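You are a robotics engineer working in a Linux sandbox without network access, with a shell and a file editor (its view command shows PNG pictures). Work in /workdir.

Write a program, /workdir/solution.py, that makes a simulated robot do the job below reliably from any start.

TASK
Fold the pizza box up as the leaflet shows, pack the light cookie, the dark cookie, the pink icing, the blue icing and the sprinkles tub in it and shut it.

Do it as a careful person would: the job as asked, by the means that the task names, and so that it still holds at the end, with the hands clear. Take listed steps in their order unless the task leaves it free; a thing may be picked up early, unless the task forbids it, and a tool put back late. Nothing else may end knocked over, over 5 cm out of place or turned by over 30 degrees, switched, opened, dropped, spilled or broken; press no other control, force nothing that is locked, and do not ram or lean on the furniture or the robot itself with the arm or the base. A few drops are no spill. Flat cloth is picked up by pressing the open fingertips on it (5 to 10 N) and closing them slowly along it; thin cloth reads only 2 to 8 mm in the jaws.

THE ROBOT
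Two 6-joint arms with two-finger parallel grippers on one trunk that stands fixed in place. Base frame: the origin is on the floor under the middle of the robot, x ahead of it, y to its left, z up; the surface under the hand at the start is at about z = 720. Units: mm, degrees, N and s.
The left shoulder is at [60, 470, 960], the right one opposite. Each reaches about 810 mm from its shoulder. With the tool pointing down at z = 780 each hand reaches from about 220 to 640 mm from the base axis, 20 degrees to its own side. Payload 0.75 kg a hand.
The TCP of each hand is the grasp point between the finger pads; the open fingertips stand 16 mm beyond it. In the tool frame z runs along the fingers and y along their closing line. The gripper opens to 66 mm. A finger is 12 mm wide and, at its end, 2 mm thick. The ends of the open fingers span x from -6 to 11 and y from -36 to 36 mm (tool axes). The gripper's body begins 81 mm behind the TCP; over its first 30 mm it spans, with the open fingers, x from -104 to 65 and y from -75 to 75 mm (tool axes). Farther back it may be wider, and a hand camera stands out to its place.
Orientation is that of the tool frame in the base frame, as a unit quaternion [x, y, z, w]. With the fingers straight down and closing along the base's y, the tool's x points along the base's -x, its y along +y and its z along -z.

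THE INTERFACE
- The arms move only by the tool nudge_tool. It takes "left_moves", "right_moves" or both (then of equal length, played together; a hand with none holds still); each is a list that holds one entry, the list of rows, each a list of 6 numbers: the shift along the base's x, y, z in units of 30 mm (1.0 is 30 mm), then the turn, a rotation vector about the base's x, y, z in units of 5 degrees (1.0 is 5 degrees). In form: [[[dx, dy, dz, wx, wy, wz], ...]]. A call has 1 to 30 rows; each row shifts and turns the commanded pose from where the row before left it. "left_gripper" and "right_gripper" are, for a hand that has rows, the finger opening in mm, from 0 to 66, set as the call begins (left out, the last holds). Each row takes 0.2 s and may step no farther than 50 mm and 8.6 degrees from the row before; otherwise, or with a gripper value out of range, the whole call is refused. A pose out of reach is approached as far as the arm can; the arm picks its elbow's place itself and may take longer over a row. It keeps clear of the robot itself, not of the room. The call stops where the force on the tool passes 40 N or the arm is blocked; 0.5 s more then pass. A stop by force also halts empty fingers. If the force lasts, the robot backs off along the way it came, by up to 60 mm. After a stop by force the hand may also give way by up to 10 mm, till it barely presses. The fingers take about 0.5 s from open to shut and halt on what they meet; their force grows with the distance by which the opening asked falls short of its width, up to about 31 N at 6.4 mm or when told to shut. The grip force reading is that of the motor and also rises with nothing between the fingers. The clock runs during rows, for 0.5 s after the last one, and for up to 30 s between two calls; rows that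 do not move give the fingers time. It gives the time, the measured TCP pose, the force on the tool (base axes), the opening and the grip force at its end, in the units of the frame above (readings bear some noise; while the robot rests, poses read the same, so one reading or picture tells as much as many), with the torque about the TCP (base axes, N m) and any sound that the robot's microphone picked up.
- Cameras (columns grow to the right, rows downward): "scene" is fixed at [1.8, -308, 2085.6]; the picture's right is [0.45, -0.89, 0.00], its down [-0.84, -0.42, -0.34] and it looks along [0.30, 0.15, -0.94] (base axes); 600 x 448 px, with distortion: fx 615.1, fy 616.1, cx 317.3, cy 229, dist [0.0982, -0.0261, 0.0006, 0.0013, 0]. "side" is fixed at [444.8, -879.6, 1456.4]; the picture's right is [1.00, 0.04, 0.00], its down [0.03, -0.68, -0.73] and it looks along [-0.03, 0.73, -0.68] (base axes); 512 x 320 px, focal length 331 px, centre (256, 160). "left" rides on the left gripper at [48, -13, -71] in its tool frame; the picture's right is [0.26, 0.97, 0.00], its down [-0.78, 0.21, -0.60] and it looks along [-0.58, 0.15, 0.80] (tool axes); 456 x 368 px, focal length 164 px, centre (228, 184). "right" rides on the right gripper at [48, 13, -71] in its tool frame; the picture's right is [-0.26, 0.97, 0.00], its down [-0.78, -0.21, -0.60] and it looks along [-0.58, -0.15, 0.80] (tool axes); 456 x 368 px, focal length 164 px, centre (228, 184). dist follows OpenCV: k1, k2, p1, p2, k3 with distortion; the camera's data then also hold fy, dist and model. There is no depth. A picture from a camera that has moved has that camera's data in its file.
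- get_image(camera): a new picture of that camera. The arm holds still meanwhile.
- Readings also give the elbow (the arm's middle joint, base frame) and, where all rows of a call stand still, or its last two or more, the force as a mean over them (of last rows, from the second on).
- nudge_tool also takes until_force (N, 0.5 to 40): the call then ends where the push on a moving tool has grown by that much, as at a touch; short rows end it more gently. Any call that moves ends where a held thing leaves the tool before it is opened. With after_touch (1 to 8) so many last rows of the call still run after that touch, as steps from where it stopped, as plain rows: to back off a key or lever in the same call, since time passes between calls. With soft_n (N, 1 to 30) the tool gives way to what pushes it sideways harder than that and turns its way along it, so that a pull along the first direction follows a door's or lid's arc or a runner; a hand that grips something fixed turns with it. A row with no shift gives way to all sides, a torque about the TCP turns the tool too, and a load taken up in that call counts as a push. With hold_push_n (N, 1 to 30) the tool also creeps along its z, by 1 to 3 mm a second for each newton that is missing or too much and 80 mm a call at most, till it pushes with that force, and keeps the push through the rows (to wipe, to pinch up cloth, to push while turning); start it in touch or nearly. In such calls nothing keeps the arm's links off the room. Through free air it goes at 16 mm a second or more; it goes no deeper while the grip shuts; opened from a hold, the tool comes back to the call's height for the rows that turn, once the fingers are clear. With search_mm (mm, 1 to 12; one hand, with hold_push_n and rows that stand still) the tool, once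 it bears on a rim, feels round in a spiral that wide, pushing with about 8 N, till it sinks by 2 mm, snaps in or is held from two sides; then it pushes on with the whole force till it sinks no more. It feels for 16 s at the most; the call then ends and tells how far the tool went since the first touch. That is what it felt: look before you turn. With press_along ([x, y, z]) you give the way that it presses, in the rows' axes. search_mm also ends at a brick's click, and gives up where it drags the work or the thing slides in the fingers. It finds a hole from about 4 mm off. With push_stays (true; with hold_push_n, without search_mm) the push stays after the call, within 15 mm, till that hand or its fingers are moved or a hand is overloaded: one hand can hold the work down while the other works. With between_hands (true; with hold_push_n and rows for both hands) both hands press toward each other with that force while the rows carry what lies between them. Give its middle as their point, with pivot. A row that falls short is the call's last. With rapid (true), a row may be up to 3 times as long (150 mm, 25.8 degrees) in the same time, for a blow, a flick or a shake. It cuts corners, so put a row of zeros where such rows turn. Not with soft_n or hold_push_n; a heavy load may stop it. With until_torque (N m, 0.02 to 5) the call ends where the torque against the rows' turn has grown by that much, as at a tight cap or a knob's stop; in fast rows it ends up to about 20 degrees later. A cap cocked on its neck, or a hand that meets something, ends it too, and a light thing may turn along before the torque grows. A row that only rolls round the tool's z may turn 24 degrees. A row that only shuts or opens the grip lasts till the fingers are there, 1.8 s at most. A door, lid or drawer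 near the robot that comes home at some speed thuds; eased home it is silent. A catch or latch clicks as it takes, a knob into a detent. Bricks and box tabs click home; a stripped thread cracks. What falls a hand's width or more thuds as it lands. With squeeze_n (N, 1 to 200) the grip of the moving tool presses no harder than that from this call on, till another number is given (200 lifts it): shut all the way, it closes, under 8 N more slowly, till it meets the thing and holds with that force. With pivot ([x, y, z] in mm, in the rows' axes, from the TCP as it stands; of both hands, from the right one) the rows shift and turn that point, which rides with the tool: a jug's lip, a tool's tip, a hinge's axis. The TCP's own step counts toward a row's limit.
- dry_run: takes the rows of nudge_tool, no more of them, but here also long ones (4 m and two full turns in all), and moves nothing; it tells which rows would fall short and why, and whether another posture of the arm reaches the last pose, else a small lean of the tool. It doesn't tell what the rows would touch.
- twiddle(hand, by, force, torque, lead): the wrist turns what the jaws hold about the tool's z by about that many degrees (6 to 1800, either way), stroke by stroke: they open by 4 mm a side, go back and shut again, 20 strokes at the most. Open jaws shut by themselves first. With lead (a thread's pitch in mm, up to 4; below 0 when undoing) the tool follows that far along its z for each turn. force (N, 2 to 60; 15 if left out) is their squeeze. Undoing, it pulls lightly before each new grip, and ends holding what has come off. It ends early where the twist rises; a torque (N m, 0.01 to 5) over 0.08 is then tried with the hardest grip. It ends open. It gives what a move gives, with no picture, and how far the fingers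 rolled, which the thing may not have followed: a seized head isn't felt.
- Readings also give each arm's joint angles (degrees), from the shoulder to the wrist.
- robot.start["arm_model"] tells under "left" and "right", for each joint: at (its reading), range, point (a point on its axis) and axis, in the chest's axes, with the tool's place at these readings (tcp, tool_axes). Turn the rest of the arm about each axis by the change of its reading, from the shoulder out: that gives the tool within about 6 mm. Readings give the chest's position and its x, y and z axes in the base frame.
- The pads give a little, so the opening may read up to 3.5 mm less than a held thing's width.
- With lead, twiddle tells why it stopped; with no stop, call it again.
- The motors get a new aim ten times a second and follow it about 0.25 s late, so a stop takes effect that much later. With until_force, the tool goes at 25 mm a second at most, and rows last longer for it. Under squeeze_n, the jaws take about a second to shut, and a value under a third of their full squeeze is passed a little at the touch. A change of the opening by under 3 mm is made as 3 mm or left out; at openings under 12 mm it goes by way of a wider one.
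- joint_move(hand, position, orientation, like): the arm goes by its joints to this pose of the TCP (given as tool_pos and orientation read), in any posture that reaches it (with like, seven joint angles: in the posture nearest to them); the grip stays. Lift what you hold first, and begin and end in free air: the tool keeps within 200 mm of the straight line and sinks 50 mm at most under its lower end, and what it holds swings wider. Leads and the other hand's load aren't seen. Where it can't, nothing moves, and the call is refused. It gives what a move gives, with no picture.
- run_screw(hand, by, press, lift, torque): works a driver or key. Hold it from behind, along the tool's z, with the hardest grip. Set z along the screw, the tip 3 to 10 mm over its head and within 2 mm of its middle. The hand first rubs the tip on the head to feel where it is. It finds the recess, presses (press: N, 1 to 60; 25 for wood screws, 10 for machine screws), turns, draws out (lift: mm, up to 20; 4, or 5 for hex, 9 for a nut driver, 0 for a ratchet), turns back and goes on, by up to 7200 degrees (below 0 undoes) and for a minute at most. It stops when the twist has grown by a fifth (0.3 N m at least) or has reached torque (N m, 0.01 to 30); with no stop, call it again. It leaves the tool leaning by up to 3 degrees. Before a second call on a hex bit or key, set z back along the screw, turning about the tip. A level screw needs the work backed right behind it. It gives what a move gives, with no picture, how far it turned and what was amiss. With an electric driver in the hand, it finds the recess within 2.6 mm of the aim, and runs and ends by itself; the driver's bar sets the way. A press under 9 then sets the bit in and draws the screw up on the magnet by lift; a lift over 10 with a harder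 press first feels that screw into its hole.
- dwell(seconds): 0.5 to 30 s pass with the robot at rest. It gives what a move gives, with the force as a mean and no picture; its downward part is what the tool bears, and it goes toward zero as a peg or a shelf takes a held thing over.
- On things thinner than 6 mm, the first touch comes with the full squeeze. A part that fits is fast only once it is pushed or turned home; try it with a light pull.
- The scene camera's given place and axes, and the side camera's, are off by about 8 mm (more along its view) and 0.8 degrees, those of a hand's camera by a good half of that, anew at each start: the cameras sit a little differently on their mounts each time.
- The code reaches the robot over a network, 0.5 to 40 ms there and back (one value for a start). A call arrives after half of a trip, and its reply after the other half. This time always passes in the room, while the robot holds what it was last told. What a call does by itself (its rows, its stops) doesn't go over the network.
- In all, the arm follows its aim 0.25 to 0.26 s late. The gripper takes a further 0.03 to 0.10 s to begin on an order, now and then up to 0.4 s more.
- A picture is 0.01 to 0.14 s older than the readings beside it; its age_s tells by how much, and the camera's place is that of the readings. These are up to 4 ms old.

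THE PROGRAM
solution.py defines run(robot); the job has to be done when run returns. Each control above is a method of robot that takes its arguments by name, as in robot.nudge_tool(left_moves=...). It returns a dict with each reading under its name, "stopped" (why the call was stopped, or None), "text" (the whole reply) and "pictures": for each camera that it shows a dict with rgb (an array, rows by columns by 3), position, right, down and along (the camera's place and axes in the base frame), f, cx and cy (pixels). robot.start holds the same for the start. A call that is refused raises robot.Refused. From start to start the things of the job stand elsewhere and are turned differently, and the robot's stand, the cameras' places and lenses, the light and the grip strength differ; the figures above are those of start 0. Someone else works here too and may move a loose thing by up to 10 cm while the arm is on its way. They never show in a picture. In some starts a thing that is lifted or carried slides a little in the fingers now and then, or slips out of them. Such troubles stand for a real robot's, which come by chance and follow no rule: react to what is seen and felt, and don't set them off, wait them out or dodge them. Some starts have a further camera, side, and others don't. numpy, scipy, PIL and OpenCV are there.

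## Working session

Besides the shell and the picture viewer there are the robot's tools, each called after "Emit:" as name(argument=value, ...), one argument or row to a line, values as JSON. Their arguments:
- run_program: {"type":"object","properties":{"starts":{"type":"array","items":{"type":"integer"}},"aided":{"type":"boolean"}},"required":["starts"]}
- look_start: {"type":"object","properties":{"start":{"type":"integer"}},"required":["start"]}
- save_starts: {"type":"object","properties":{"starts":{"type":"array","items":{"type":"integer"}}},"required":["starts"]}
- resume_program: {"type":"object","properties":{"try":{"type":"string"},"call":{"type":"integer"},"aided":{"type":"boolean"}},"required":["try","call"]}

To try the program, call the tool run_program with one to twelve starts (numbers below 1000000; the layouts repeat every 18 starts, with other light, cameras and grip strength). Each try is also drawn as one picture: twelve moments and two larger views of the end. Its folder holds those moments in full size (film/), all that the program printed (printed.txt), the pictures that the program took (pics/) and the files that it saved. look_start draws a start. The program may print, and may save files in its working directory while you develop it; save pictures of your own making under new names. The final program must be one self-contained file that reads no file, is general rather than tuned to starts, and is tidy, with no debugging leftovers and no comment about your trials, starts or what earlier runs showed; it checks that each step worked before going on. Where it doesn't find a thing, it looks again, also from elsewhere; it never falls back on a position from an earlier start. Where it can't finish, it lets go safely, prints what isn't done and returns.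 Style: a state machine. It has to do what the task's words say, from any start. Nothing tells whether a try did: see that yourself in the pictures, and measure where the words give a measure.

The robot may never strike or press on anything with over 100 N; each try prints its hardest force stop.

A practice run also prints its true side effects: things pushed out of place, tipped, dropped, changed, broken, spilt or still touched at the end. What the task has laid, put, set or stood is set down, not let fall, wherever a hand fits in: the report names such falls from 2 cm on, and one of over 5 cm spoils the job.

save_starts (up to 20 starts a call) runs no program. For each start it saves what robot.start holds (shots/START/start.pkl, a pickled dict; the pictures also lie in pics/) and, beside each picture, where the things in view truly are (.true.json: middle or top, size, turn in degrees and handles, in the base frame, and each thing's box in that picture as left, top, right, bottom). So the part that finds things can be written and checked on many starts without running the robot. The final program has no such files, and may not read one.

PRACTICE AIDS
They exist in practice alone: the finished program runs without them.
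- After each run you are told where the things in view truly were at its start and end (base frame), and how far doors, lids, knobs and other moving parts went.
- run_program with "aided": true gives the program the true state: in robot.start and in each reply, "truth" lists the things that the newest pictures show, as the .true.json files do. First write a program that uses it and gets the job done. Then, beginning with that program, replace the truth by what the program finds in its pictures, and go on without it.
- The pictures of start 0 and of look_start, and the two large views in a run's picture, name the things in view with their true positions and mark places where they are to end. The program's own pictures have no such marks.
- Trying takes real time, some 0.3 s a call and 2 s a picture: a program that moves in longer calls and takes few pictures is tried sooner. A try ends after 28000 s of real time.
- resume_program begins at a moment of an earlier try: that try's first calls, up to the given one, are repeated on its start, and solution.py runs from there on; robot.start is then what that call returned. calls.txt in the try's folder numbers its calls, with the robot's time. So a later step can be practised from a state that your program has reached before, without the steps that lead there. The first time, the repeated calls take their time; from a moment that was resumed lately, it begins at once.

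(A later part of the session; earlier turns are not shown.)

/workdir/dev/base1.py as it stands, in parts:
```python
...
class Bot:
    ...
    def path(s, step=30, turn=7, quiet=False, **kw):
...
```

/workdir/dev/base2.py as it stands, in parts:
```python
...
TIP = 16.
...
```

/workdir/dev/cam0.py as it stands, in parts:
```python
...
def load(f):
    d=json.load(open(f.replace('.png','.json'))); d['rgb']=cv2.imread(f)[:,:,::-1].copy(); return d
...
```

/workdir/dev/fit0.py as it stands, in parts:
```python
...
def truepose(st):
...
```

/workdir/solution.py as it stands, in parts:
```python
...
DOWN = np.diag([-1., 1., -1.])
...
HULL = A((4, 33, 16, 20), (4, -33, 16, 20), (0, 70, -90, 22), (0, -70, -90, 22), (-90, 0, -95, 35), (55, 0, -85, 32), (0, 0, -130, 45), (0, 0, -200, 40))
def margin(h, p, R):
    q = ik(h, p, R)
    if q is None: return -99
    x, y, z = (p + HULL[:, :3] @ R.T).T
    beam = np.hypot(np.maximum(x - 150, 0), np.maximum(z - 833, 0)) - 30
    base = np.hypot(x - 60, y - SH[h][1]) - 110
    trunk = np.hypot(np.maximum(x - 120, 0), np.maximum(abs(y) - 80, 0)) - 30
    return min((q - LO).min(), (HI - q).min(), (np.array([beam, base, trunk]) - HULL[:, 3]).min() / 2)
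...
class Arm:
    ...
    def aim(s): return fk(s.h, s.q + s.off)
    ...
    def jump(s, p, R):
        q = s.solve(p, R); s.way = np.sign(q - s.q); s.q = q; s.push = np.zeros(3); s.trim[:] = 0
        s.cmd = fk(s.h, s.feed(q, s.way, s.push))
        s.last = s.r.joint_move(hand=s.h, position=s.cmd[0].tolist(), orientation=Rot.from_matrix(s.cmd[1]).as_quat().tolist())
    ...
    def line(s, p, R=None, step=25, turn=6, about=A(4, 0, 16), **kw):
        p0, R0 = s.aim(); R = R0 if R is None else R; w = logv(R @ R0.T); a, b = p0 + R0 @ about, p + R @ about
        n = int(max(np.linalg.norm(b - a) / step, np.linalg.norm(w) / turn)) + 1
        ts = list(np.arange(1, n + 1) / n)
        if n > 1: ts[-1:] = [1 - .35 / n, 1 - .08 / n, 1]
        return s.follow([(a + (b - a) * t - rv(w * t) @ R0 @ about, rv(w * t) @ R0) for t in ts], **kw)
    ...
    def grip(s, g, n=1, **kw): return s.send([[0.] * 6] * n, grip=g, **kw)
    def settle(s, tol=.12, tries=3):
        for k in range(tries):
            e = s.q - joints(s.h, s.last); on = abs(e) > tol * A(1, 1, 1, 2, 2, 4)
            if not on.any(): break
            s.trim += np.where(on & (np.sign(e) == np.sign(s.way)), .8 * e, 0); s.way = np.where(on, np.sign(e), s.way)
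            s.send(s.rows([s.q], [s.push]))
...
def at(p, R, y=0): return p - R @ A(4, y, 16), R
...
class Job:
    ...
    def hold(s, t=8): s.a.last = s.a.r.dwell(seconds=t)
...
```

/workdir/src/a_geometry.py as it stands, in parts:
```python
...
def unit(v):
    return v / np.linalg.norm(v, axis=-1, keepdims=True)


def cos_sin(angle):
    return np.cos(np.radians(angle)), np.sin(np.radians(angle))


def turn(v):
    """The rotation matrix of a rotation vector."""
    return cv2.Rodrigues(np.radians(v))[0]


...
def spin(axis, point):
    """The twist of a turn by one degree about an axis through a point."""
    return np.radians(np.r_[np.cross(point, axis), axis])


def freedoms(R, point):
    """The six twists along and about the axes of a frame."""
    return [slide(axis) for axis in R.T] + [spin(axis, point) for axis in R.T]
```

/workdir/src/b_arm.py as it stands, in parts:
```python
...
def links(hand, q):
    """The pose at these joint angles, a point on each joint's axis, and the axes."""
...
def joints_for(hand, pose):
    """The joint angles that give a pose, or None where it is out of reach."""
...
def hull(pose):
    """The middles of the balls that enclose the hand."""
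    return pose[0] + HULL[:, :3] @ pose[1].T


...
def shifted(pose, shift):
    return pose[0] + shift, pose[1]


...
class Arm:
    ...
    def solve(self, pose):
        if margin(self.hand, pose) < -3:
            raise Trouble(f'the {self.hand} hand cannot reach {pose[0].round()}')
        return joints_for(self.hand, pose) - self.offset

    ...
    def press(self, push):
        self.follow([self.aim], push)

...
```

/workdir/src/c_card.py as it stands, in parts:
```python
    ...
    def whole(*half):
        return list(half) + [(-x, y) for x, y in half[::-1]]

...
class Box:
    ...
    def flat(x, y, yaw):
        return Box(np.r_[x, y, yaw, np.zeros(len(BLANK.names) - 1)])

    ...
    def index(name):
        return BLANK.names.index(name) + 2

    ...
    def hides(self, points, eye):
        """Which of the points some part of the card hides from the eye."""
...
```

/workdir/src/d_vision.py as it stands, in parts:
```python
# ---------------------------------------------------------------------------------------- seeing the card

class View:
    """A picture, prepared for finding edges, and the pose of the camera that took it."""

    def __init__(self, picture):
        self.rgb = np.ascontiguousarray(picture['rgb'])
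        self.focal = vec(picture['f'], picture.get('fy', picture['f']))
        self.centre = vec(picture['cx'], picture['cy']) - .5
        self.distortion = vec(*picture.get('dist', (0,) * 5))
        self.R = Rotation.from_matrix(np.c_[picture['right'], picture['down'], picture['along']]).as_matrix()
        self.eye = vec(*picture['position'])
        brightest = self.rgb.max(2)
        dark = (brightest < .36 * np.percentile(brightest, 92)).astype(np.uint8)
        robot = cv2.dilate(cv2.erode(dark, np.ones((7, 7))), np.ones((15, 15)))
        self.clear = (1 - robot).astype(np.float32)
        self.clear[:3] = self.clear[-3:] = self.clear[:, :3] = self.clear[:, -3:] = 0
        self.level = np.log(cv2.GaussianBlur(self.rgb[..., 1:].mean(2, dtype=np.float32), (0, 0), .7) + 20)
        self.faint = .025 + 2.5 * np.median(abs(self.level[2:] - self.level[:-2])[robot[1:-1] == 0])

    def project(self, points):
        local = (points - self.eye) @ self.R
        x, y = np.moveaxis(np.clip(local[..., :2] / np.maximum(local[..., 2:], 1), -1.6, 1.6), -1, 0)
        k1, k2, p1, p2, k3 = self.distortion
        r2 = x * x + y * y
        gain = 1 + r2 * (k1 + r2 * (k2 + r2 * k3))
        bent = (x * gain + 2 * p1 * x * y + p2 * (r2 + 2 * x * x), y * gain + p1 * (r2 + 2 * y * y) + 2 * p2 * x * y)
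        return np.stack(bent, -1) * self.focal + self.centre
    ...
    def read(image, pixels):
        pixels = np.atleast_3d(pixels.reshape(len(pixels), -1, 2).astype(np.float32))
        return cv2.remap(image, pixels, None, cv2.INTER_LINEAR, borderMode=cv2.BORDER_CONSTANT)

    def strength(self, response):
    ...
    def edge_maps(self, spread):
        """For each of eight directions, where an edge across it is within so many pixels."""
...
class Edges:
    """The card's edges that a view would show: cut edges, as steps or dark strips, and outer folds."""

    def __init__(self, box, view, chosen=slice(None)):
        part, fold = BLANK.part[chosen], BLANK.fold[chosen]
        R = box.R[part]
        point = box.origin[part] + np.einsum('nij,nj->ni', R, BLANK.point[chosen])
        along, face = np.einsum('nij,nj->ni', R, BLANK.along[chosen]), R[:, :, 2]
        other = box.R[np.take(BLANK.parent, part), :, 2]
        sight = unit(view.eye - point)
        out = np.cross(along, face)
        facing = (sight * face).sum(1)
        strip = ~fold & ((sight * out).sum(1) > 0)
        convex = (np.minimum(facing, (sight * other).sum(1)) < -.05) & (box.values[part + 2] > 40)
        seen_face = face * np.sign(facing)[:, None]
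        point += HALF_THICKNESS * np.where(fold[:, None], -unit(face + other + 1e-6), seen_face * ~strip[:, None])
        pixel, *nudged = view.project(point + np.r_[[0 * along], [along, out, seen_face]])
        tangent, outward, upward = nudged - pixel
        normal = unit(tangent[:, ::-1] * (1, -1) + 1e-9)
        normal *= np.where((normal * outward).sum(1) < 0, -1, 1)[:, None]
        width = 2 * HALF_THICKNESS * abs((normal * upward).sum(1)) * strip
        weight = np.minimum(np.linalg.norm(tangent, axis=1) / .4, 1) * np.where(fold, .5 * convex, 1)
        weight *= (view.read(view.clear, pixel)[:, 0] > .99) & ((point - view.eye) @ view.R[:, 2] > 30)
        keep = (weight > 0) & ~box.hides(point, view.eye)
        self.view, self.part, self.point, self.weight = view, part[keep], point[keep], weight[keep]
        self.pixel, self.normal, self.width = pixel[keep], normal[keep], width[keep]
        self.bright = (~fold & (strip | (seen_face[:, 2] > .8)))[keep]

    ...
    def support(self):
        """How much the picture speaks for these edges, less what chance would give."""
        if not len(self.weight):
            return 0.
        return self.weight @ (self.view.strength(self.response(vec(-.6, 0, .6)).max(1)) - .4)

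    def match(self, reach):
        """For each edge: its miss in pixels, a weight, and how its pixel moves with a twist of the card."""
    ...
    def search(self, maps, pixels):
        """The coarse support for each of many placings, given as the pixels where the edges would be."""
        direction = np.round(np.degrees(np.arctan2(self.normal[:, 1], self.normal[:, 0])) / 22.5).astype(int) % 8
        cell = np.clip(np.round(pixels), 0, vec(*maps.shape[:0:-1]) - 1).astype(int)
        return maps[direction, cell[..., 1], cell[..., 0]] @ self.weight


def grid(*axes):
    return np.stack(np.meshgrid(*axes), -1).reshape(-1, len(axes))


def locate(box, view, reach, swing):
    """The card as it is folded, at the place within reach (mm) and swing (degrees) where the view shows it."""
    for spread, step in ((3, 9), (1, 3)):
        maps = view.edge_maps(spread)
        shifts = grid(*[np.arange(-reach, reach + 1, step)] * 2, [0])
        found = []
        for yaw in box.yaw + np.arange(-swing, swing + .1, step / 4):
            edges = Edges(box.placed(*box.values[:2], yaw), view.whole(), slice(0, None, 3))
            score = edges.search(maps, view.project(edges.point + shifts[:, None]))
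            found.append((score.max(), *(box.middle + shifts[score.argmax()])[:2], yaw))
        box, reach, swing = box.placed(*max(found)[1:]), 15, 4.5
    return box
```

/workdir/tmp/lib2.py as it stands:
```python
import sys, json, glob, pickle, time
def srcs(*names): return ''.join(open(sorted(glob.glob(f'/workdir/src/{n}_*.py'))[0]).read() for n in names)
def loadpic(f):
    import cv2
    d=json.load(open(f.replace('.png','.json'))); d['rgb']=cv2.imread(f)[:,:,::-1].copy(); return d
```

```bash
cd /workdir; python3 - <<'E'
s=open('src/d_vision.py').read()
s=s.replace('''    """A picture, prepared for finding edges, and the pose of the camera that took it."""

    def __init__(self, picture):
        self.rgb = np.ascontiguousarray(picture['rgb'])
''','''    """A picture, prepared for finding edges, and the pose of the camera that took it."""

    def __init__(self, rig, camera, picture, joints=None):
        self.rig, self.camera, self.joints, self.slack = rig, camera, joints, np.zeros(6)
        self.rgb = np.ascontiguousarray(picture['rgb'])
''')
s=s.replace('''        self.R = Rotation.from_matrix(np.c_[picture['right'], picture['down'], picture['along']]).as_matrix()
        self.eye = vec(*picture['position'])
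''','')
s=s.replace('''[robot[1:-1] == 0])

''','''[robot[1:-1] == 0])
        self.place()

    def place(self):
        """Sets the camera's pose from the rig and this view's own slack."""
        eye, R, self.twists = self.rig.camera_pose(self.camera, self.joints)
        self.eye, self.R = eye + R @ self.slack[:3], R @ turn(self.slack[3:])

''')
s=s.replace('''class View:''','''class Rig:
    """The errors of the joints' zeros and of the cameras' mounts, six values to a block."""
    BLOCKS = ('left joints', 'right joints', 'left', 'right', 'scene', 'side')
    DOUBT = vec(*(2, 2, 2, 4, 2.5, 3.5) * 2, *(6, 6, 8, .5, .5, .5) * 2, *(8, 8, 15, .8, .8, .8) * 2)

    def __init__(self, start):
        self.values, self.mount = np.zeros(36), {}
        for camera, picture in start['pictures'].items():
            eye = vec(*picture['position'])
            R = Rotation.from_matrix(np.c_[picture['right'], picture['down'], picture['along']]).as_matrix()
            if camera in SHOULDER:
                tool = Rotation.from_quat(start[camera + '_orientation']).as_matrix()
                eye, R = (eye - start[camera + '_tool_pos']) @ tool - TIP, tool.T @ R
            self.mount[camera] = eye, R

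    def block(self, name):
        return slice(6 * self.BLOCKS.index(name), 6 * self.BLOCKS.index(name) + 6)

    def camera_pose(self, camera, joints):
        """The camera's place and axes, and how it moves with each of the values."""
        eye, R = self.mount[camera]
        twists = np.zeros((len(self.values), 6))
        if camera in SHOULDER:
            block = self.block(camera + ' joints')
            (tip, tool), points, axes = links(camera, joints + self.values[block])
            eye, R = tip + tool @ eye, tool @ R
            twists[block] = [spin(axis, point) for axis, point in zip(axes, points)]
        error = self.values[self.block(camera)]
        eye, R = eye + R @ error[:3], R @ turn(error[3:])
        twists[self.block(camera)] = freedoms(R, eye)
        return eye, R, twists


class View:''')
s=s.replace("def __init__(self, box, view, chosen=slice(None)):","def __init__(self, box, view, chosen=slice(None), masked=True):")
s=s.replace('''        weight *= (view.read(view.clear, pixel)[:, 0] > .99) & ((point - view.eye) @ view.R[:, 2] > 30)
        keep = (weight > 0) & ~box.hides(point, view.eye)
''','''        keep = (weight > 0) & ((point - view.eye) @ view.R[:, 2] > 30) & ~box.hides(point, view.eye)
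        if masked:
            keep &= view.read(view.clear, pixel)[:, 0] > .99
''')
s=s.replace("view.whole(), slice(0, None, 3))","view, slice(0, None, 3), masked=False)")
s=s.replace('''        pixels = np.atleast_3d(pixels.reshape(len(pixels), -1, 2).astype(np.float32))
        return cv2.remap(image, pixels, None, cv2.INTER_LINEAR, borderMode=cv2.BORDER_CONSTANT)
''','''        """The image's values at rows of pixels."""
        if not pixels.size:
            return np.zeros(pixels.shape[:2])
        return cv2.remap(image, pixels.astype(np.float32), None, cv2.INTER_LINEAR, borderMode=cv2.BORDER_CONSTANT)
''').replace("view.read(view.clear, pixel)[:, 0]","view.read(view.clear, pixel[:, None])[:, 0]").replace('''        if not len(self.weight):
            return 0.
''','')
s+='''

def fit(box, views, reaches, doubt=0., rig_doubt=0., slack_doubt=None, guess=None):
    """Fits the card's values, the rig and each view's slack to the edges, each as far as its doubt allows."""
    rig, size = views[0].rig, len(box.values)
    guess = box.values if guess is None else guess
    slack = [STEADY * (view.camera in SHOULDER) if slack_doubt is None else slack_doubt for view in views]
    scale = np.r_[doubt + np.zeros(size), rig_doubt + np.zeros(len(rig.values)), np.ravel(slack)]
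    first = size + len(rig.values)
    for reach in reaches:
        rows, misses, weights = [], [], []
        for k, view in enumerate(views):
            edges = Edges(box, view)
            miss, weight, pull = edges.match(reach)
            row = np.zeros((len(miss), len(scale)))
            row[:, :size] = pull @ box.twists().T * BLANK.carries[np.r_[0, 0, :size - 2]].T[edges.part]
            row[:, size:first] = -pull @ view.twists.T
            row[:, first + 6 * k:first + 6 * k + 6] = -pull @ np.transpose(freedoms(view.R, view.eye))
            rows.append(row * scale), misses.append(miss), weights.append(weight)
        J, miss, weight = map(np.concatenate, (rows, misses, weights))
        state = np.r_[box.values - guess, rig.values, np.ravel([view.slack for view in views])]
        state = state / np.where(scale > 0, scale, np.inf)
        step, stiffness = np.zeros(len(scale)), np.ones(len(scale))
        for spread in np.geomspace(reach / 2, max(reach / 6, .5), 5):
            trust = weight / (1 + ((miss - J @ step) / spread) ** 2) / (2 * spread) ** 2
            step = np.linalg.solve(J.T @ (J * trust[:, None]) + np.diag(stiffness), J.T @ (trust * miss) - stiffness * state)
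            strain = ((state + step)[first:].reshape(-1, 6) ** 2).mean(1)
            stiffness[first:] = np.repeat(1 / (1 + strain / 4), 6)
        step *= scale
        box = Box(box.values + step[:size])
        rig.values += step[size:first]
        for view, change in zip(views, step[first:].reshape(-1, 6)):
            view.slack += change
            view.place()
    return box


def agreement(box, views):
    """The share of the card's visible edges that the views bear out."""
    edges = [Edges(box, view) for view in views]
    return .4 + sum(e.support() for e in edges) / max(sum(e.weight.sum() for e in edges), 20)


def register(box, view):
    """Gives a hand camera's view the slack that brings the card's edges onto those in its picture."""
    edges, maps = Edges(box, view, slice(0, None, 2), masked=False), view.edge_maps(3)
    swings = grid(np.arange(-13, 13.1, 1.3), np.arange(-13, 13.1, 1.3), np.arange(-8, 8.1, 2))
    turned = view.R @ Rotation.from_rotvec(np.radians(-swings)).as_matrix() @ view.R.T
    found = []
    for closer in np.arange(-30, 31, 10):
        shift = closer * unit(edges.point.mean(0) - view.eye)
        score = edges.search(maps, view.project(view.eye + (edges.point - view.eye - shift) @ turned.transpose(0, 2, 1)))
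        found.append((score.max(), *(shift @ view.R), *swings[score.argmax()]))
    view.slack += max(found)[1:]
    view.place()
    fit(box, [view], (8, 6, 4, 3, 2, 2), slack_doubt=vec(30, 30, 30, 6, 6, 6))


def calibrate(box, views):
    """Fits the rig to many views of the flat blank; gives the blank and the views that agree."""
    for view in views:
        if view.camera in SHOULDER:
            register(box, view)
    sure = [view for view in views if agreement(box, [view]) > .6]
    doubt = np.r_[50, 50, 5, np.zeros(len(box.values) - 3)]
    box = fit(box, sure or views, (3, 3, 3, 2), doubt, Rig.DOUBT)
    for view in views:
        view.slack[:] = 0
        view.place()
    box = fit(box, views, (5, 3, 2, 1.5), doubt, Rig.DOUBT)
    return box, [view for view in views if agreement(box, [view]) > .6]
'''
s=s.replace('''seeing the card

''','''seeing the card

STEADY = vec(.7, .7, .7, .15, .15, .15)     # how far a hand camera strays from its calibration


''')
open('src/d_vision.py','w').write(s)
E
cat > tmp/t2.py <<'E'
from lib2 import *
exec(srcs('a','b','c','d'))
sys.path.insert(0,'dev'); import fit0
np.set_printoptions(suppress=True,precision=2,linewidth=200)
for st in [13,1,10]:
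    start=pickle.load(open(f'shots/{st}/start.pkl','rb')); sc,rec=pickle.load(open(f'runs/004_start{st}/log.pkl','rb'))
    c,R=fit0.truepose(st); yaw=np.degrees(np.arctan2(R[1,0],R[0,0]))%360
    rig=Rig(start); t=time.time(); V=[View(rig,'scene',sc[0])]
    for h,cmd,r,im in [x for x in rec if x[3] is not None][1::3]:
        V.append(View(rig,h,im,np.delete(r[h+'_joint angles'],2)*JOINT_SIGN[h]))
    b=locate(Box.flat(400,-250,180),V[0],200,60); b=fit(b,V[:1],(3,2),np.r_[9,9,3,np.zeros(14)])
    b,good=calibrate(b,V)
    print(st,b.values[:3]-[c[0],c[1],yaw],len(good),len(V),round(time.time()-t)); print(rig.values.reshape(-1,6)[:5])
    print(np.array([agreement(b,[v]) for v in V])); print(np.std([v.slack for v in good],0))
E
python3 tmp/t2.py
```

```text
13 [ 2.06 -0.28  0.07] 24 24 10
[[  1.82  -0.58   0.69  -4.24   0.36  -1.91]
 [ -0.9   -0.65   0.15   2.77  -0.16   0.88]
 [  0.39   2.02 -16.05  -0.34  -0.13  -0.15]
 [ -0.27  -2.04   2.57  -0.23  -0.03   0.  ]
 [  9.92 -12.21 -12.08  -0.76  -0.89   1.53]]
[0.97 0.97 0.96 0.93 0.9  0.93 0.93 0.95 0.97 0.98 0.96 0.96 0.96 0.95 0.92 0.97 0.96 0.97 0.95 0.97 0.95 0.96 0.98 0.97]
[0.24 0.36 0.23 0.09 0.07 0.09]
1 [0.85 3.04 0.1 ] 24 24 10
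[[-0.61 -0.43  0.58  2.11 -0.8   2.45]
 [-1.58 -0.07 -0.28  4.17  0.93  1.84]
 [-1.51 -1.1  -8.91  0.1   0.12  0.16]
 [-3.49  2.29  6.08 -0.4  -0.23 -0.1 ]
 [-2.9   1.11 -5.43  0.67 -0.27  0.74]]
[0.94 0.96 0.95 0.96 0.95 0.92 0.96 0.93 0.97 0.96 0.93 0.88 0.94 0.95 0.92 0.96 0.96 0.96 0.96 0.96 0.96 0.95 0.97 0.97]
[0.24 0.2  0.28 0.06 0.05 0.09]
10 [-6.65 -5.19 -0.77] 24 24 10
[[ 1.3  -0.39  0.43 -4.44  0.78  4.11]
 [-0.26 -0.4   0.91 -1.62  1.63  1.34]
 [-5.62  0.04  3.9   0.1  -0.15  0.03]
 [ 1.29 -1.16 -4.33 -0.43  0.44  0.35]
 [ 1.72 -0.55 -4.09 -1.58  0.04 -0.02]]
[0.97 0.97 0.97 0.95 0.96 0.96 0.93 0.93 0.97 0.97 0.97 0.96 0.96 0.97 0.97 0.94 0.93 0.95 0.94 0.95 0.93 0.94 0.94 0.93]
[0.23 0.26 0.26 0.06 0.07 0.09]
```

```bash
cd /workdir; cat > dev/f1.py <<'E'
import pickle
np.set_printoptions(suppress=True, precision=1, linewidth=200)
PARK = {'left': (vec(350, 330, 985), DOWN), 'right': (vec(420, -620, 935), DOWN)}
def gazing(target, R, distance):
    return target - R @ (vec(44, 0, -87) + distance * unit(vec(-.15, 0, 1))), R
def stations(hand, box, count):
    poses = []
    for y, distance, heading, tilt, lean in grid((-130, 60, 250), (200, 290), np.arange(0, 360, 45), (0, 25, 45), np.arange(0, 360, 60)):
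        pose = gazing(box.at(0, y, 0), turn(tilt * vec(*cos_sin(lean), 0)) @ turn(heading * Z) @ DOWN, distance)
        balls = hull(pose)
        if (balls[:, 2] - HULL[:, 3]).min() > TABLE + 65 and (balls[:, 0] + HULL[:, 3]).max() < 600 and margin(hand, pose) > 10:
            poses.append(pose)
    q = np.array([joints_for(hand, pose) for pose in poses]) * vec(3, 2, 2, 1, 2, .7)
    chosen = [np.linalg.norm(q - q.mean(0), axis=1).argmin()]
    while len(chosen) < count:
        chosen.append(np.linalg.norm(q[:, None] - q[chosen], axis=2).min(1).argmax())
    tour = [chosen.pop(0)]
    while chosen:
        tour.append(chosen.pop(np.linalg.norm(q[chosen] - q[tour[-1]], axis=1).argmin()))
    return [poses[k] for k in tour]
def run(robot):
    rig = Rig(robot.start); arms = {h: Arm(robot, h) for h in SHOULDER}; log = []
    def view(c):
        if c in arms: arms[c].hold(.5)
        r = robot.get_image(camera=c); j = arms[c].joints if c in arms else None
        log.append((c, r['pictures'][c], j, r.get('truth'), (arms[c].q - j) if c in arms else None))
        return View(rig, c, r['pictures'][c], j)
    for h, a in arms.items(): a.jump(PARK[h])
    V = [view('scene')]
    box = fit(locate(Box.flat(400, -250, 180), V[0], 200, 60), V, (3, 2), np.r_[9, 9, 3, np.zeros(14)])
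    for h, n in (('right', 14), ('left', 10)):
        a = arms[h]
        for P in stations(h, box, n):
            try: a.jump(P)
            except (Trouble, robot.Refused) as e: print('skip', str(e)[:150]); continue
            V.append(view(h))
        a.jump(PARK[h])
    view('scene')
    box, good = calibrate(box, V); b = [t for t in log[-1][3] if t['name'] == 'pizza box'][0]
    print(len(good), len(V), box.values[:3], b['centre'], b['yaw'] % 360)
    T = []
    for h, a in arms.items():
        a.offset = rig.values[rig.block(h + ' joints')]; out = []
        a.grip(0)
        for y, hd, tl in ((-120, 0, 0), (-120, 0, 30), (60, 90, 0), (250, -90, 0), (250, 0, -30)) if h == 'right' else ((-150, -60, 0), (-150, -60, -25), (-60, -60, -35)):
            R = turn(hd * Z) @ turn(tl * Y) @ DOWN; P = box.at(-20, y, 3), R
            if min(margin(h, P), margin(h, shifted(P, 70 * Z))) < 3: continue
            try:
                a.jump(shifted(P, 70 * Z)); a.line(shifted(P, 12 * Z)); a.settle(); e = a.pose[0] - a.aim[0]
                a.line(shifted(P, -5 * Z), step=5); z = a.pose[0][2] - 723; a.press(-10 * Z); z2 = a.pose[0][2] - 723
                T.append((h, a.joints)); out.append((tl, round(z, 1).item(), round(z2, 1).item())); a.shift(70 * Z, push=0 * Z)
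            except Trouble as e: print(e)
        print(h, out); a.jump(PARK[h])
    pickle.dump((robot.start, log, T), open('log.pkl', 'wb'))
E
cat src/[a-d]_*.py dev/f1.py > solution.py
```

```text
(no output)
```

Emit:
run_program(
  starts=[13,1,8,4,12,6],
  aided=true,
)

```text
start 13: the program ran to its end; ended at 154 s after 122 calls; force stops 0; side effects: none; picture: runs/053_start13/film.png
truly, at the start (base frame, mm): pizza box middle [358.0, -161.0, 721.0], turned -180.0 degrees; light cookie middle [331.0, 256.0, 732.0], turned -92.0 degrees; pizza box inside top [358.0, -163.0, 723.0], turned -180.0 degrees; dark cookie middle [341.0, 179.0, 732.0], turned -72.0 degrees; pink icing middle [418.0, 253.0, 735.0], turned -92.0 degrees; blue icing middle [426.0, 176.0, 735.0], turned -92.0 degrees; sprinkles tub middle [500.0, 212.0, 735.0], turned -92.0 degrees; pizza box right front ear middle [242.0, -39.0, 721.0], turned to -0.0 degrees (shut 90.0, open 0.0); pizza box front wall middle [358.0, -40.0, 721.0], turned to -0.0 degrees (shut 90.0, open 0.0); pizza box wall top middle [358.0, -13.0, 721.0], turned to -0.0 degrees (shut 90.0, open 0.0); pizza box inner wall middle [358.0, 14.0, 721.0], turned to 0.0 degrees (shut 90.0, open 0.0); pizza box right side middle [243.0, -162.0, 721.0], turned to 0.0 degrees (shut 90.0, open 0.0); teal party tray middle [412.0, 215.0, 725.0], turned -92.0 degrees; pizza box left front ear middle [473.0, -38.0, 721.0], turned to -0.0 degrees (shut 90.0, open 0.0); pizza box left side middle [474.0, -161.0, 721.0], turned to 0.0 degrees (shut 90.0, open 0.0); pizza box right back ear middle [243.0, -282.0, 721.0], turned to 0.0 degrees (shut 90.0, open 0.0)
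truly, at the end (base frame, mm): pizza box middle [362.0, -158.0, 722.0], turned -180.0 degrees; light cookie middle [331.0, 256.0, 732.0], turned -92.0 degrees; pizza box inside top [362.0, -160.0, 723.0], turned -180.0 degrees; dark cookie middle [341.0, 179.0, 732.0], turned -72.0 degrees; pink icing middle [418.0, 253.0, 735.0], turned -92.0 degrees; blue icing middle [426.0, 176.0, 735.0], turned -92.0 degrees; sprinkles tub middle [500.0, 212.0, 735.0], turned -92.0 degrees; pizza box lid flap middle [364.0, -506.0, 722.0], turned to 0.0 degrees (shut 90.0, open 0.0); teal party tray middle [412.0, 215.0, 725.0], turned -92.0 degrees; pizza box left lid wing middle [469.0, -397.0, 722.0], turned to 0.0 degrees (shut 90.0, open 0.0); pizza box lid middle [363.0, -395.0, 721.0], turned to 0.0 degrees (shut 90.0, open 0.0); pizza box right lid wing middle [257.0, -398.0, 722.0], turned to 0.0 degrees (shut 90.0, open 0.0); pizza box back wall middle [362.0, -279.0, 722.0], turned to -0.0 degrees (shut 90.0, open 0.0); pizza box left back ear middle [478.0, -278.0, 722.0], turned to 0.0 degrees (shut 90.0, open 0.0); pizza box inner wall middle [361.0, 17.0, 722.0], turned to 0.0 degrees (shut 90.0, open 0.0); pizza box wall top middle [361.0, -10.0, 722.0], turned to 0.0 degrees (shut 90.0, open 0.0)
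truly, parts that move: pizza box right front ear turns from 90 (shut) to 0 (open) degrees: -0 at the start, -0 to -0 on the way, 0 at the end; pizza box front wall turns from 90 (shut) to 0 (open) degrees: -0 at the start, -0 to -0 on the way, 0 at the end; pizza box wall top turns from 90 (shut) to 0 (open) degrees: -0 at the start, -0 to -0 on the way, 0 at the end; pizza box inner wall turns from 90 (shut) to 0 (open) degrees: 0 at the start, 0 to 0 on the way, 0 at the end; pizza box right side turns from 90 (shut) to 0 (open) degrees: 0 at the start, 0 to 0 on the way, 0 at the end; pizza box left front ear turns from 90 (shut) to 0 (open) degrees: -0 at the start, -0 to -0 on the way, 0 at the end; pizza box left side turns from 90 (shut) to 0 (open) degrees: 0 at the start, 0 to 0 on the way, 0 at the end; pizza box right back ear turns from 90 (shut) to 0 (open) degrees: 0 at the start, 0 to 0 on the way, 0 at the end
25 25 [ 364.  -160.8  180.5] [358.0, -161.0, 721.0] 180.0
left [(-25, 2.6, 2.6), (-35, 3.5, 3.7)]
right [(0, 0.0, 0.0), (0, 1.0, 1.0), (0, 1.3, 1.4)]

start 1: the program ran to its end; ended at 128 s after 103 calls; force stops 0; side effects: none; picture: runs/053_start1/film.png
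truly, at the start (base frame, mm): pizza box middle [375.0, -152.0, 721.0], turned 146.0 degrees; light cookie middle [334.0, 212.0, 732.0], turned -92.0 degrees; pizza box inside top [374.0, -153.0, 723.0], turned 146.0 degrees; dark cookie middle [344.0, 136.0, 732.0], turned -72.0 degrees; pink icing middle [421.0, 209.0, 735.0], turned -92.0 degrees; blue icing middle [429.0, 133.0, 735.0], turned -92.0 degrees; sprinkles tub middle [503.0, 168.0, 735.0], turned -92.0 degrees; teal party tray middle [415.0, 171.0, 725.0], turned -92.0 degrees; pizza box right side middle [280.0, -86.0, 721.0], turned to 0.0 degrees (shut 90.0, open 0.0); pizza box right front ear middle [349.0, 15.0, 721.0], turned to 0.0 degrees (shut 90.0, open 0.0); pizza box right back ear middle [212.0, -186.0, 721.0], turned to 0.0 degrees (shut 90.0, open 0.0); pizza box front wall middle [444.0, -52.0, 721.0], turned to -0.0 degrees (shut 90.0, open 0.0); pizza box wall top middle [459.0, -29.0, 721.0], turned to -0.0 degrees (shut 90.0, open 0.0); pizza box back wall middle [307.0, -251.0, 721.0], turned to -0.0 degrees (shut 90.0, open 0.0); pizza box inner wall middle [474.0, -7.0, 721.0], turned to -0.0 degrees (shut 90.0, open 0.0); pizza box left side middle [471.0, -217.0, 721.0], turned to -0.0 degrees (shut 90.0, open 0.0)
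truly, at the end (base frame, mm): pizza box middle [376.0, -150.0, 722.0], turned 146.0 degrees; light cookie middle [334.0, 212.0, 732.0], turned -92.0 degrees; pizza box inside top [375.0, -152.0, 723.0], turned 146.0 degrees; dark cookie middle [344.0, 136.0, 732.0], turned -72.0 degrees; pink icing middle [421.0, 209.0, 735.0], turned -92.0 degrees; blue icing middle [429.0, 133.0, 735.0], turned -92.0 degrees; sprinkles tub middle [503.0, 168.0, 735.0], turned -92.0 degrees; teal party tray middle [415.0, 171.0, 725.0], turned -92.0 degrees; pizza box left lid wing middle [329.0, -408.0, 722.0], turned to 0.0 degrees (shut 90.0, open 0.0); pizza box left back ear middle [404.0, -314.0, 722.0], turned to 0.0 degrees (shut 90.0, open 0.0); pizza box lid flap middle [181.0, -437.0, 721.0], turned to 0.0 degrees (shut 90.0, open 0.0); pizza box lid middle [243.0, -345.0, 721.0], turned to -0.0 degrees (shut 90.0, open 0.0); pizza box right front ear middle [350.0, 16.0, 722.0], turned to 0.0 degrees (shut 90.0, open 0.0)
truly, parts that move: pizza box right side turns from 90 (shut) to 0 (open) degrees: 0 at the start, 0 to 0 on the way, 0 at the end; pizza box right front ear turns from 90 (shut) to 0 (open) degrees: 0 at the start, 0 to 0 on the way, 0 at the end; pizza box right back ear turns from 90 (shut) to 0 (open) degrees: 0 at the start, 0 to 0 on the way, 0 at the end; pizza box front wall turns from 90 (shut) to 0 (open) degrees: -0 at the start, -0 to -0 on the way, 0 at the end; pizza box wall top turns from 90 (shut) to 0 (open) degrees: -0 at the start, -0 to -0 on the way, 0 at the end; pizza box back wall turns from 90 (shut) to 0 (open) degrees: -0 at the start, -0 to -0 on the way, 0 at the end; pizza box inner wall turns from 90 (shut) to 0 (open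) degrees: -0 at the start, -0 to -0 on the way, 0 at the end; pizza box left side turns from 90 (shut) to 0 (open) degrees: -0 at the start, -0 to -0 on the way, 0 at the end
24 25 [ 374.6 -151.1  145.7] [375.0, -152.0, 721.0] 146.0
left [(-25, 3.9, 4.2)]
right [(0, 0.4, 0.9), (0, -0.2, -0.2)]

start 8: the program ran to its end; ended at 131 s after 105 calls; force stops 1, the hardest at 40 N; side effects: none; picture: runs/053_start8/film.png
truly, at the start (base frame, mm): pizza box middle [401.0, -181.0, 721.0], turned 153.0 degrees; light cookie middle [287.0, 213.0, 732.0], turned -95.0 degrees; pizza box inside top [401.0, -183.0, 723.0], turned 153.0 degrees; dark cookie middle [292.0, 136.0, 732.0], turned -75.0 degrees; pink icing middle [373.0, 205.0, 735.0], turned -95.0 degrees; blue icing middle [376.0, 128.0, 735.0], turned -95.0 degrees; sprinkles tub middle [452.0, 159.0, 735.0], turned -95.0 degrees; pizza box right side middle [298.0, -129.0, 721.0], turned to 0.0 degrees (shut 90.0, open 0.0); pizza box right front ear middle [354.0, -20.0, 721.0], turned to -0.0 degrees (shut 90.0, open 0.0); pizza box front wall middle [456.0, -74.0, 721.0], turned to -0.0 degrees (shut 90.0, open 0.0); pizza box wall top middle [469.0, -50.0, 721.0], turned to -0.0 degrees (shut 90.0, open 0.0); teal party tray middle [365.0, 167.0, 725.0], turned -95.0 degrees; pizza box right back ear middle [244.0, -236.0, 721.0], turned to 0.0 degrees (shut 90.0, open 0.0); pizza box inner wall middle [481.0, -26.0, 721.0], turned to 0.0 degrees (shut 90.0, open 0.0); pizza box back wall middle [347.0, -289.0, 721.0], turned to -0.0 degrees (shut 90.0, open 0.0); pizza box left side middle [504.0, -234.0, 721.0], turned to 0.0 degrees (shut 90.0, open 0.0)
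truly, at the end (base frame, mm): pizza box middle [402.0, -182.0, 722.0], turned 153.0 degrees; light cookie middle [287.0, 213.0, 732.0], turned -95.0 degrees; pizza box inside top [401.0, -184.0, 723.0], turned 153.0 degrees; dark cookie middle [292.0, 136.0, 732.0], turned -75.0 degrees; pink icing middle [373.0, 205.0, 735.0], turned -95.0 degrees; blue icing middle [376.0, 128.0, 735.0], turned -95.0 degrees; sprinkles tub middle [452.0, 159.0, 735.0], turned -95.0 degrees; pizza box left lid wing middle [388.0, -443.0, 722.0], turned to 0.1 degrees (shut 90.0, open 0.0); pizza box lid flap middle [244.0, -491.0, 722.0], turned to 0.0 degrees (shut 90.0, open 0.0); teal party tray middle [365.0, 167.0, 725.0], turned -95.0 degrees; pizza box lid middle [295.0, -393.0, 721.0], turned to 0.0 degrees (shut 90.0, open 0.0); pizza box left back ear middle [450.0, -341.0, 722.0], turned to 0.0 degrees (shut 90.0, open 0.0); pizza box back wall middle [347.0, -290.0, 722.0], turned to -0.0 degrees (shut 90.0, open 0.0); pizza box right lid wing middle [199.0, -347.0, 722.0], turned to 0.1 degrees (shut 90.0, open 0.0); lighting board middle [535.0, 665.0, 767.0], turned -180.0 degrees; pizza box right front ear middle [355.0, -20.0, 722.0], turned to 0.0 degrees (shut 90.0, open 0.0)
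truly, parts that move: pizza box right side turns from 90 (shut) to 0 (open) degrees: 0 at the start, 0 to 0 on the way, 0 at the end; pizza box right front ear turns from 90 (shut) to 0 (open) degrees: -0 at the start, -0 to -0 on the way, 0 at the end; pizza box front wall turns from 90 (shut) to 0 (open) degrees: -0 at the start, -0 to -0 on the way, 0 at the end; pizza box wall top turns from 90 (shut) to 0 (open) degrees: -0 at the start, -0 to -0 on the way, 0 at the end; pizza box right back ear turns from 90 (shut) to 0 (open) degrees: 0 at the start, 0 to 0 on the way, 0 at the end; pizza box inner wall turns from 90 (shut) to 0 (open) degrees: 0 at the start, 0 to 0 on the way, 0 at the end; pizza box back wall turns from 90 (shut) to 0 (open) degrees: -0 at the start, -0 to -0 on the way, -0 at the end; pizza box left side turns from 90 (shut) to 0 (open) degrees: 0 at the start, 0 to 0 on the way, 0 at the end
25 25 [ 401.4 -178.1  153.5] [401.0, -181.0, 721.0] 153.0
left []
the right hand was stopped
right [(0, 1.3, 1.3), (0, 1.4, 1.4)]

start 4: the program ran to its end; ended at 134 s after 106 calls; force stops 0; side effects: none; picture: runs/053_start4/film.png
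truly, at the start (base frame, mm): pizza box middle [411.0, -230.0, 721.0], turned 166.0 degrees; light cookie middle [283.0, 139.0, 732.0], turned -94.0 degrees; pizza box inside top [411.0, -231.0, 723.0], turned 166.0 degrees; dark cookie middle [290.0, 62.0, 732.0], turned -74.0 degrees; pink icing middle [369.0, 133.0, 735.0], turned -94.0 degrees; blue icing middle [375.0, 57.0, 735.0], turned -94.0 degrees; sprinkles tub middle [450.0, 90.0, 735.0], turned -94.0 degrees; pizza box right front ear middle [329.0, -83.0, 721.0], turned to -0.0 degrees (shut 90.0, open 0.0); pizza box right side middle [299.0, -202.0, 721.0], turned to 0.0 degrees (shut 90.0, open 0.0); pizza box front wall middle [440.0, -113.0, 721.0], turned to -0.0 degrees (shut 90.0, open 0.0); teal party tray middle [362.0, 96.0, 725.0], turned -94.0 degrees; pizza box wall top middle [447.0, -86.0, 721.0], turned to -0.0 degrees (shut 90.0, open 0.0); pizza box inner wall middle [453.0, -60.0, 721.0], turned to 0.0 degrees (shut 90.0, open 0.0); pizza box right back ear middle [270.0, -318.0, 721.0], turned to 0.0 degrees (shut 90.0, open 0.0); pizza box left front ear middle [553.0, -139.0, 721.0], turned to -0.0 degrees (shut 90.0, open 0.0); pizza box back wall middle [382.0, -347.0, 721.0], turned to -0.0 degrees (shut 90.0, open 0.0)
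truly, at the end (base frame, mm): pizza box middle [414.0, -228.0, 722.0], turned 166.0 degrees; light cookie middle [283.0, 139.0, 732.0], turned -94.0 degrees; pizza box inside top [414.0, -230.0, 723.0], turned 166.0 degrees; dark cookie middle [290.0, 62.0, 732.0], turned -74.0 degrees; pink icing middle [369.0, 133.0, 735.0], turned -94.0 degrees; blue icing middle [375.0, 57.0, 735.0], turned -94.0 degrees; sprinkles tub middle [450.0, 90.0, 735.0], turned -94.0 degrees; pizza box lid flap middle [330.0, -565.0, 722.0], turned to 0.0 degrees (shut 90.0, open 0.0); pizza box left lid wing middle [459.0, -486.0, 722.0], turned to 0.0 degrees (shut 90.0, open 0.0); pizza box lid middle [357.0, -458.0, 721.0], turned to 0.0 degrees (shut 90.0, open 0.0); pizza box right lid wing middle [254.0, -435.0, 722.0], turned to 0.0 degrees (shut 90.0, open 0.0); pizza box left back ear middle [497.0, -373.0, 722.0], turned to 0.0 degrees (shut 90.0, open 0.0); pizza box back wall middle [385.0, -346.0, 722.0], turned to -0.0 degrees (shut 90.0, open 0.0); teal party tray middle [362.0, 96.0, 725.0], turned -94.0 degrees; lighting board middle [535.0, 615.0, 767.0], turned -180.0 degrees; pizza box right back ear middle [273.0, -317.0, 722.0], turned to 0.0 degrees (shut 90.0, open 0.0)
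truly, parts that move: pizza box right front ear turns from 90 (shut) to 0 (open) degrees: -0 at the start, -0 to -0 on the way, 0 at the end; pizza box right side turns from 90 (shut) to 0 (open) degrees: 0 at the start, 0 to 0 on the way, 0 at the end; pizza box front wall turns from 90 (shut) to 0 (open) degrees: -0 at the start, -0 to 0.1 on the way, 0.1 at the end; pizza box wall top turns from 90 (shut) to 0 (open) degrees: -0 at the start, -0 to -0 on the way, 0 at the end; pizza box inner wall turns from 90 (shut) to 0 (open) degrees: 0 at the start, 0 to 0 on the way, 0 at the end; pizza box right back ear turns from 90 (shut) to 0 (open) degrees: 0 at the start, 0 to 0 on the way, 0 at the end; pizza box left front ear turns from 90 (shut) to 0 (open) degrees: -0 at the start, -0 to -0 on the way, 0 at the end; pizza box back wall turns from 90 (shut) to 0 (open) degrees: -0 at the start, -0 to -0 on the way, -0 at the end
25 25 [ 419.  -229.9  166.3] [411.0, -230.0, 721.0] 166.0
left []
right [(0, 0.6, 0.0), (0, 0.1, 0.1), (0, -0.5, -0.5)]

start 12: the program ran to its end; ended at 130 s after 103 calls; force stops 1, the hardest at 40 N; side effects: none; picture: runs/053_start12/film.png
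truly, at the start (base frame, mm): pizza box middle [442.0, -243.0, 721.0], turned 148.0 degrees; light cookie middle [392.0, 157.0, 732.0], turned -100.0 degrees; pizza box inside top [441.0, -245.0, 723.0], turned 148.0 degrees; dark cookie middle [390.0, 80.0, 732.0], turned -80.0 degrees; pink icing middle [478.0, 141.0, 735.0], turned -100.0 degrees; blue icing middle [474.0, 65.0, 735.0], turned -100.0 degrees; sprinkles tub middle [553.0, 89.0, 735.0], turned -100.0 degrees; teal party tray middle [466.0, 105.0, 725.0], turned -100.0 degrees; pizza box right side middle [344.0, -182.0, 721.0], turned to 0.0 degrees (shut 90.0, open 0.0); pizza box right front ear middle [409.0, -78.0, 721.0], turned to -0.0 degrees (shut 90.0, open 0.0); pizza box right back ear middle [280.0, -284.0, 721.0], turned to 0.0 degrees (shut 90.0, open 0.0); pizza box front wall middle [506.0, -141.0, 721.0], turned to -0.0 degrees (shut 90.0, open 0.0); pizza box wall top middle [521.0, -118.0, 721.0], turned to -0.0 degrees (shut 90.0, open 0.0); pizza box back wall middle [378.0, -346.0, 721.0], turned to -0.0 degrees (shut 90.0, open 0.0); pizza box inner wall middle [535.0, -95.0, 721.0], turned to 0.0 degrees (shut 90.0, open 0.0); pizza box right lid wing middle [225.0, -390.0, 721.0], turned to 0.0 degrees (shut 90.0, open 0.0)
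truly, at the end (base frame, mm): pizza box middle [446.0, -242.0, 722.0], turned 148.0 degrees; light cookie middle [392.0, 157.0, 732.0], turned -100.0 degrees; pizza box inside top [445.0, -243.0, 723.0], turned 148.0 degrees; dark cookie middle [390.0, 80.0, 732.0], turned -80.0 degrees; pink icing middle [478.0, 141.0, 735.0], turned -100.0 degrees; blue icing middle [474.0, 65.0, 735.0], turned -100.0 degrees; sprinkles tub middle [553.0, 89.0, 735.0], turned -100.0 degrees; pizza box left lid wing middle [409.0, -501.0, 722.0], turned to 0.1 degrees (shut 90.0, open 0.0); pizza box lid flap middle [262.0, -536.0, 722.0], turned to 0.0 degrees (shut 90.0, open 0.0); pizza box lid middle [321.0, -442.0, 721.0], turned to 0.0 degrees (shut 90.0, open 0.0); pizza box left back ear middle [480.0, -405.0, 722.0], turned to 0.0 degrees (shut 90.0, open 0.0); pizza box back wall middle [382.0, -344.0, 722.0], turned to -0.0 degrees (shut 90.0, open 0.0); pizza box right lid wing middle [229.0, -389.0, 722.0], turned to 0.0 degrees (shut 90.0, open 0.0); teal party tray middle [466.0, 105.0, 725.0], turned -100.0 degrees; pizza box left side middle [544.0, -303.0, 722.0], turned to 0.0 degrees (shut 90.0, open 0.0); lighting board middle [585.0, 615.0, 767.0], turned -180.0 degrees
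truly, parts that move: pizza box right side turns from 90 (shut) to 0 (open) degrees: 0 at the start, 0 to 0 on the way, 0 at the end; pizza box right front ear turns from 90 (shut) to 0 (open) degrees: -0 at the start, -0 to -0 on the way, 0 at the end; pizza box right back ear turns from 90 (shut) to 0 (open) degrees: 0 at the start, 0 to 0 on the way, 0 at the end; pizza box front wall turns from 90 (shut) to 0 (open) degrees: -0 at the start, -0 to -0 on the way, 0 at the end; pizza box wall top turns from 90 (shut) to 0 (open) degrees: -0 at the start, -0 to -0 on the way, 0 at the end; pizza box back wall turns from 90 (shut) to 0 (open) degrees: -0 at the start, -0 to -0 on the way, -0 at the end; pizza box inner wall turns from 90 (shut) to 0 (open) degrees: 0 at the start, 0 to 0 on the way, 0 at the end; pizza box right lid wing turns from 90 (shut) to 0 (open) degrees: 0 at the start, 0 to 0 on the way, 0 at the end
25 25 [ 447.3 -242.9  148.1] [442.0, -243.0, 721.0] 148.0
left []
the right hand was stopped
right [(0, 3.7, 3.7), (0, 2.5, 2.9)]

start 6: the program ran to its end; ended at 126 s after 103 calls; force stops 0; side effects: none; picture: runs/053_start6/film.png
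truly, at the start (base frame, mm): pizza box middle [516.0, -304.0, 721.0], turned -171.0 degrees; light cookie middle [567.0, 25.0, 732.0], turned 100.0 degrees; pizza box inside top [516.0, -305.0, 723.0], turned -171.0 degrees; dark cookie middle [543.0, 98.0, 732.0], turned 120.0 degrees; pink icing middle [481.0, 11.0, 735.0], turned 100.0 degrees; blue icing middle [459.0, 84.0, 735.0], turned 100.0 degrees; sprinkles tub middle [393.0, 35.0, 735.0], turned 100.0 degrees; pizza box right front ear middle [382.0, -202.0, 721.0], turned to -0.0 degrees (shut 90.0, open 0.0); pizza box right side middle [402.0, -323.0, 721.0], turned to 0.0 degrees (shut 90.0, open 0.0); pizza box front wall middle [496.0, -184.0, 721.0], turned to -0.0 degrees (shut 90.0, open 0.0); pizza box wall top middle [491.0, -157.0, 721.0], turned to -0.0 degrees (shut 90.0, open 0.0); pizza box inner wall middle [487.0, -131.0, 721.0], turned to 0.0 degrees (shut 90.0, open 0.0); pizza box right back ear middle [422.0, -441.0, 721.0], turned to 0.0 degrees (shut 90.0, open 0.0); lighting board middle [585.0, 565.0, 767.0], turned -180.0 degrees; pizza box left front ear middle [610.0, -164.0, 721.0], turned to -0.0 degrees (shut 90.0, open 0.0); pizza box back wall middle [536.0, -423.0, 721.0], turned to -0.0 degrees (shut 90.0, open 0.0)
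truly, at the end (base frame, mm): pizza box middle [521.0, -302.0, 722.0], turned -171.0 degrees; light cookie middle [567.0, 25.0, 732.0], turned 100.0 degrees; pizza box inside top [522.0, -304.0, 723.0], turned -171.0 degrees; dark cookie middle [543.0, 98.0, 732.0], turned 120.0 degrees; pink icing middle [481.0, 11.0, 735.0], turned 100.0 degrees; blue icing middle [459.0, 84.0, 735.0], turned 100.0 degrees; sprinkles tub middle [393.0, 35.0, 735.0], turned 100.0 degrees; pizza box right lid wing middle [456.0, -556.0, 722.0], turned to 0.0 degrees (shut 90.0, open 0.0); pizza box lid flap middle [578.0, -645.0, 722.0], turned to 0.0 degrees (shut 90.0, open 0.0); pizza box lid middle [560.0, -535.0, 721.0], turned to 0.0 degrees (shut 90.0, open 0.0); pizza box right back ear middle [427.0, -440.0, 722.0], turned to 0.0 degrees (shut 90.0, open 0.0); pizza box back wall middle [541.0, -421.0, 722.0], turned to -0.0 degrees (shut 90.0, open 0.0); pizza box left lid wing middle [665.0, -521.0, 722.0], turned to 0.0 degrees (shut 90.0, open 0.0); pizza box right side middle [407.0, -321.0, 722.0], turned to 0.0 degrees (shut 90.0, open 0.0); pizza box left back ear middle [655.0, -402.0, 722.0], turned to 0.0 degrees (shut 90.0, open 0.0); lighting board middle [585.0, 565.0, 767.0], turned -180.0 degrees
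truly, parts that move: pizza box right front ear turns from 90 (shut) to 0 (open) degrees: -0 at the start, -0 to -0 on the way, 0 at the end; pizza box right side turns from 90 (shut) to 0 (open) degrees: 0 at the start, 0 to 0 on the way, 0 at the end; pizza box front wall turns from 90 (shut) to 0 (open) degrees: -0 at the start, -0 to -0 on the way, -0 at the end; pizza box wall top turns from 90 (shut) to 0 (open) degrees: -0 at the start, -0 to 0.1 on the way, 0.1 at the end; pizza box inner wall turns from 90 (shut) to 0 (open) degrees: 0 at the start, 0 to 0 on the way, -0 at the end; pizza box right back ear turns from 90 (shut) to 0 (open) degrees: 0 at the start, 0 to 0 on the way, 0 at the end; pizza box left front ear turns from 90 (shut) to 0 (open) degrees: -0 at the start, -0 to -0 on the way, 0 at the end; pizza box back wall turns from 90 (shut) to 0 (open) degrees: -0 at the start, -0 to -0 on the way, -0 at the end
25 25 [ 518.7 -305.   189.4] [516.0, -304.0, 721.0] 189.0
left []
right [(0, -0.5, -0.5), (0, -0.1, -0.1), (0, 0.3, -0.2)]
```

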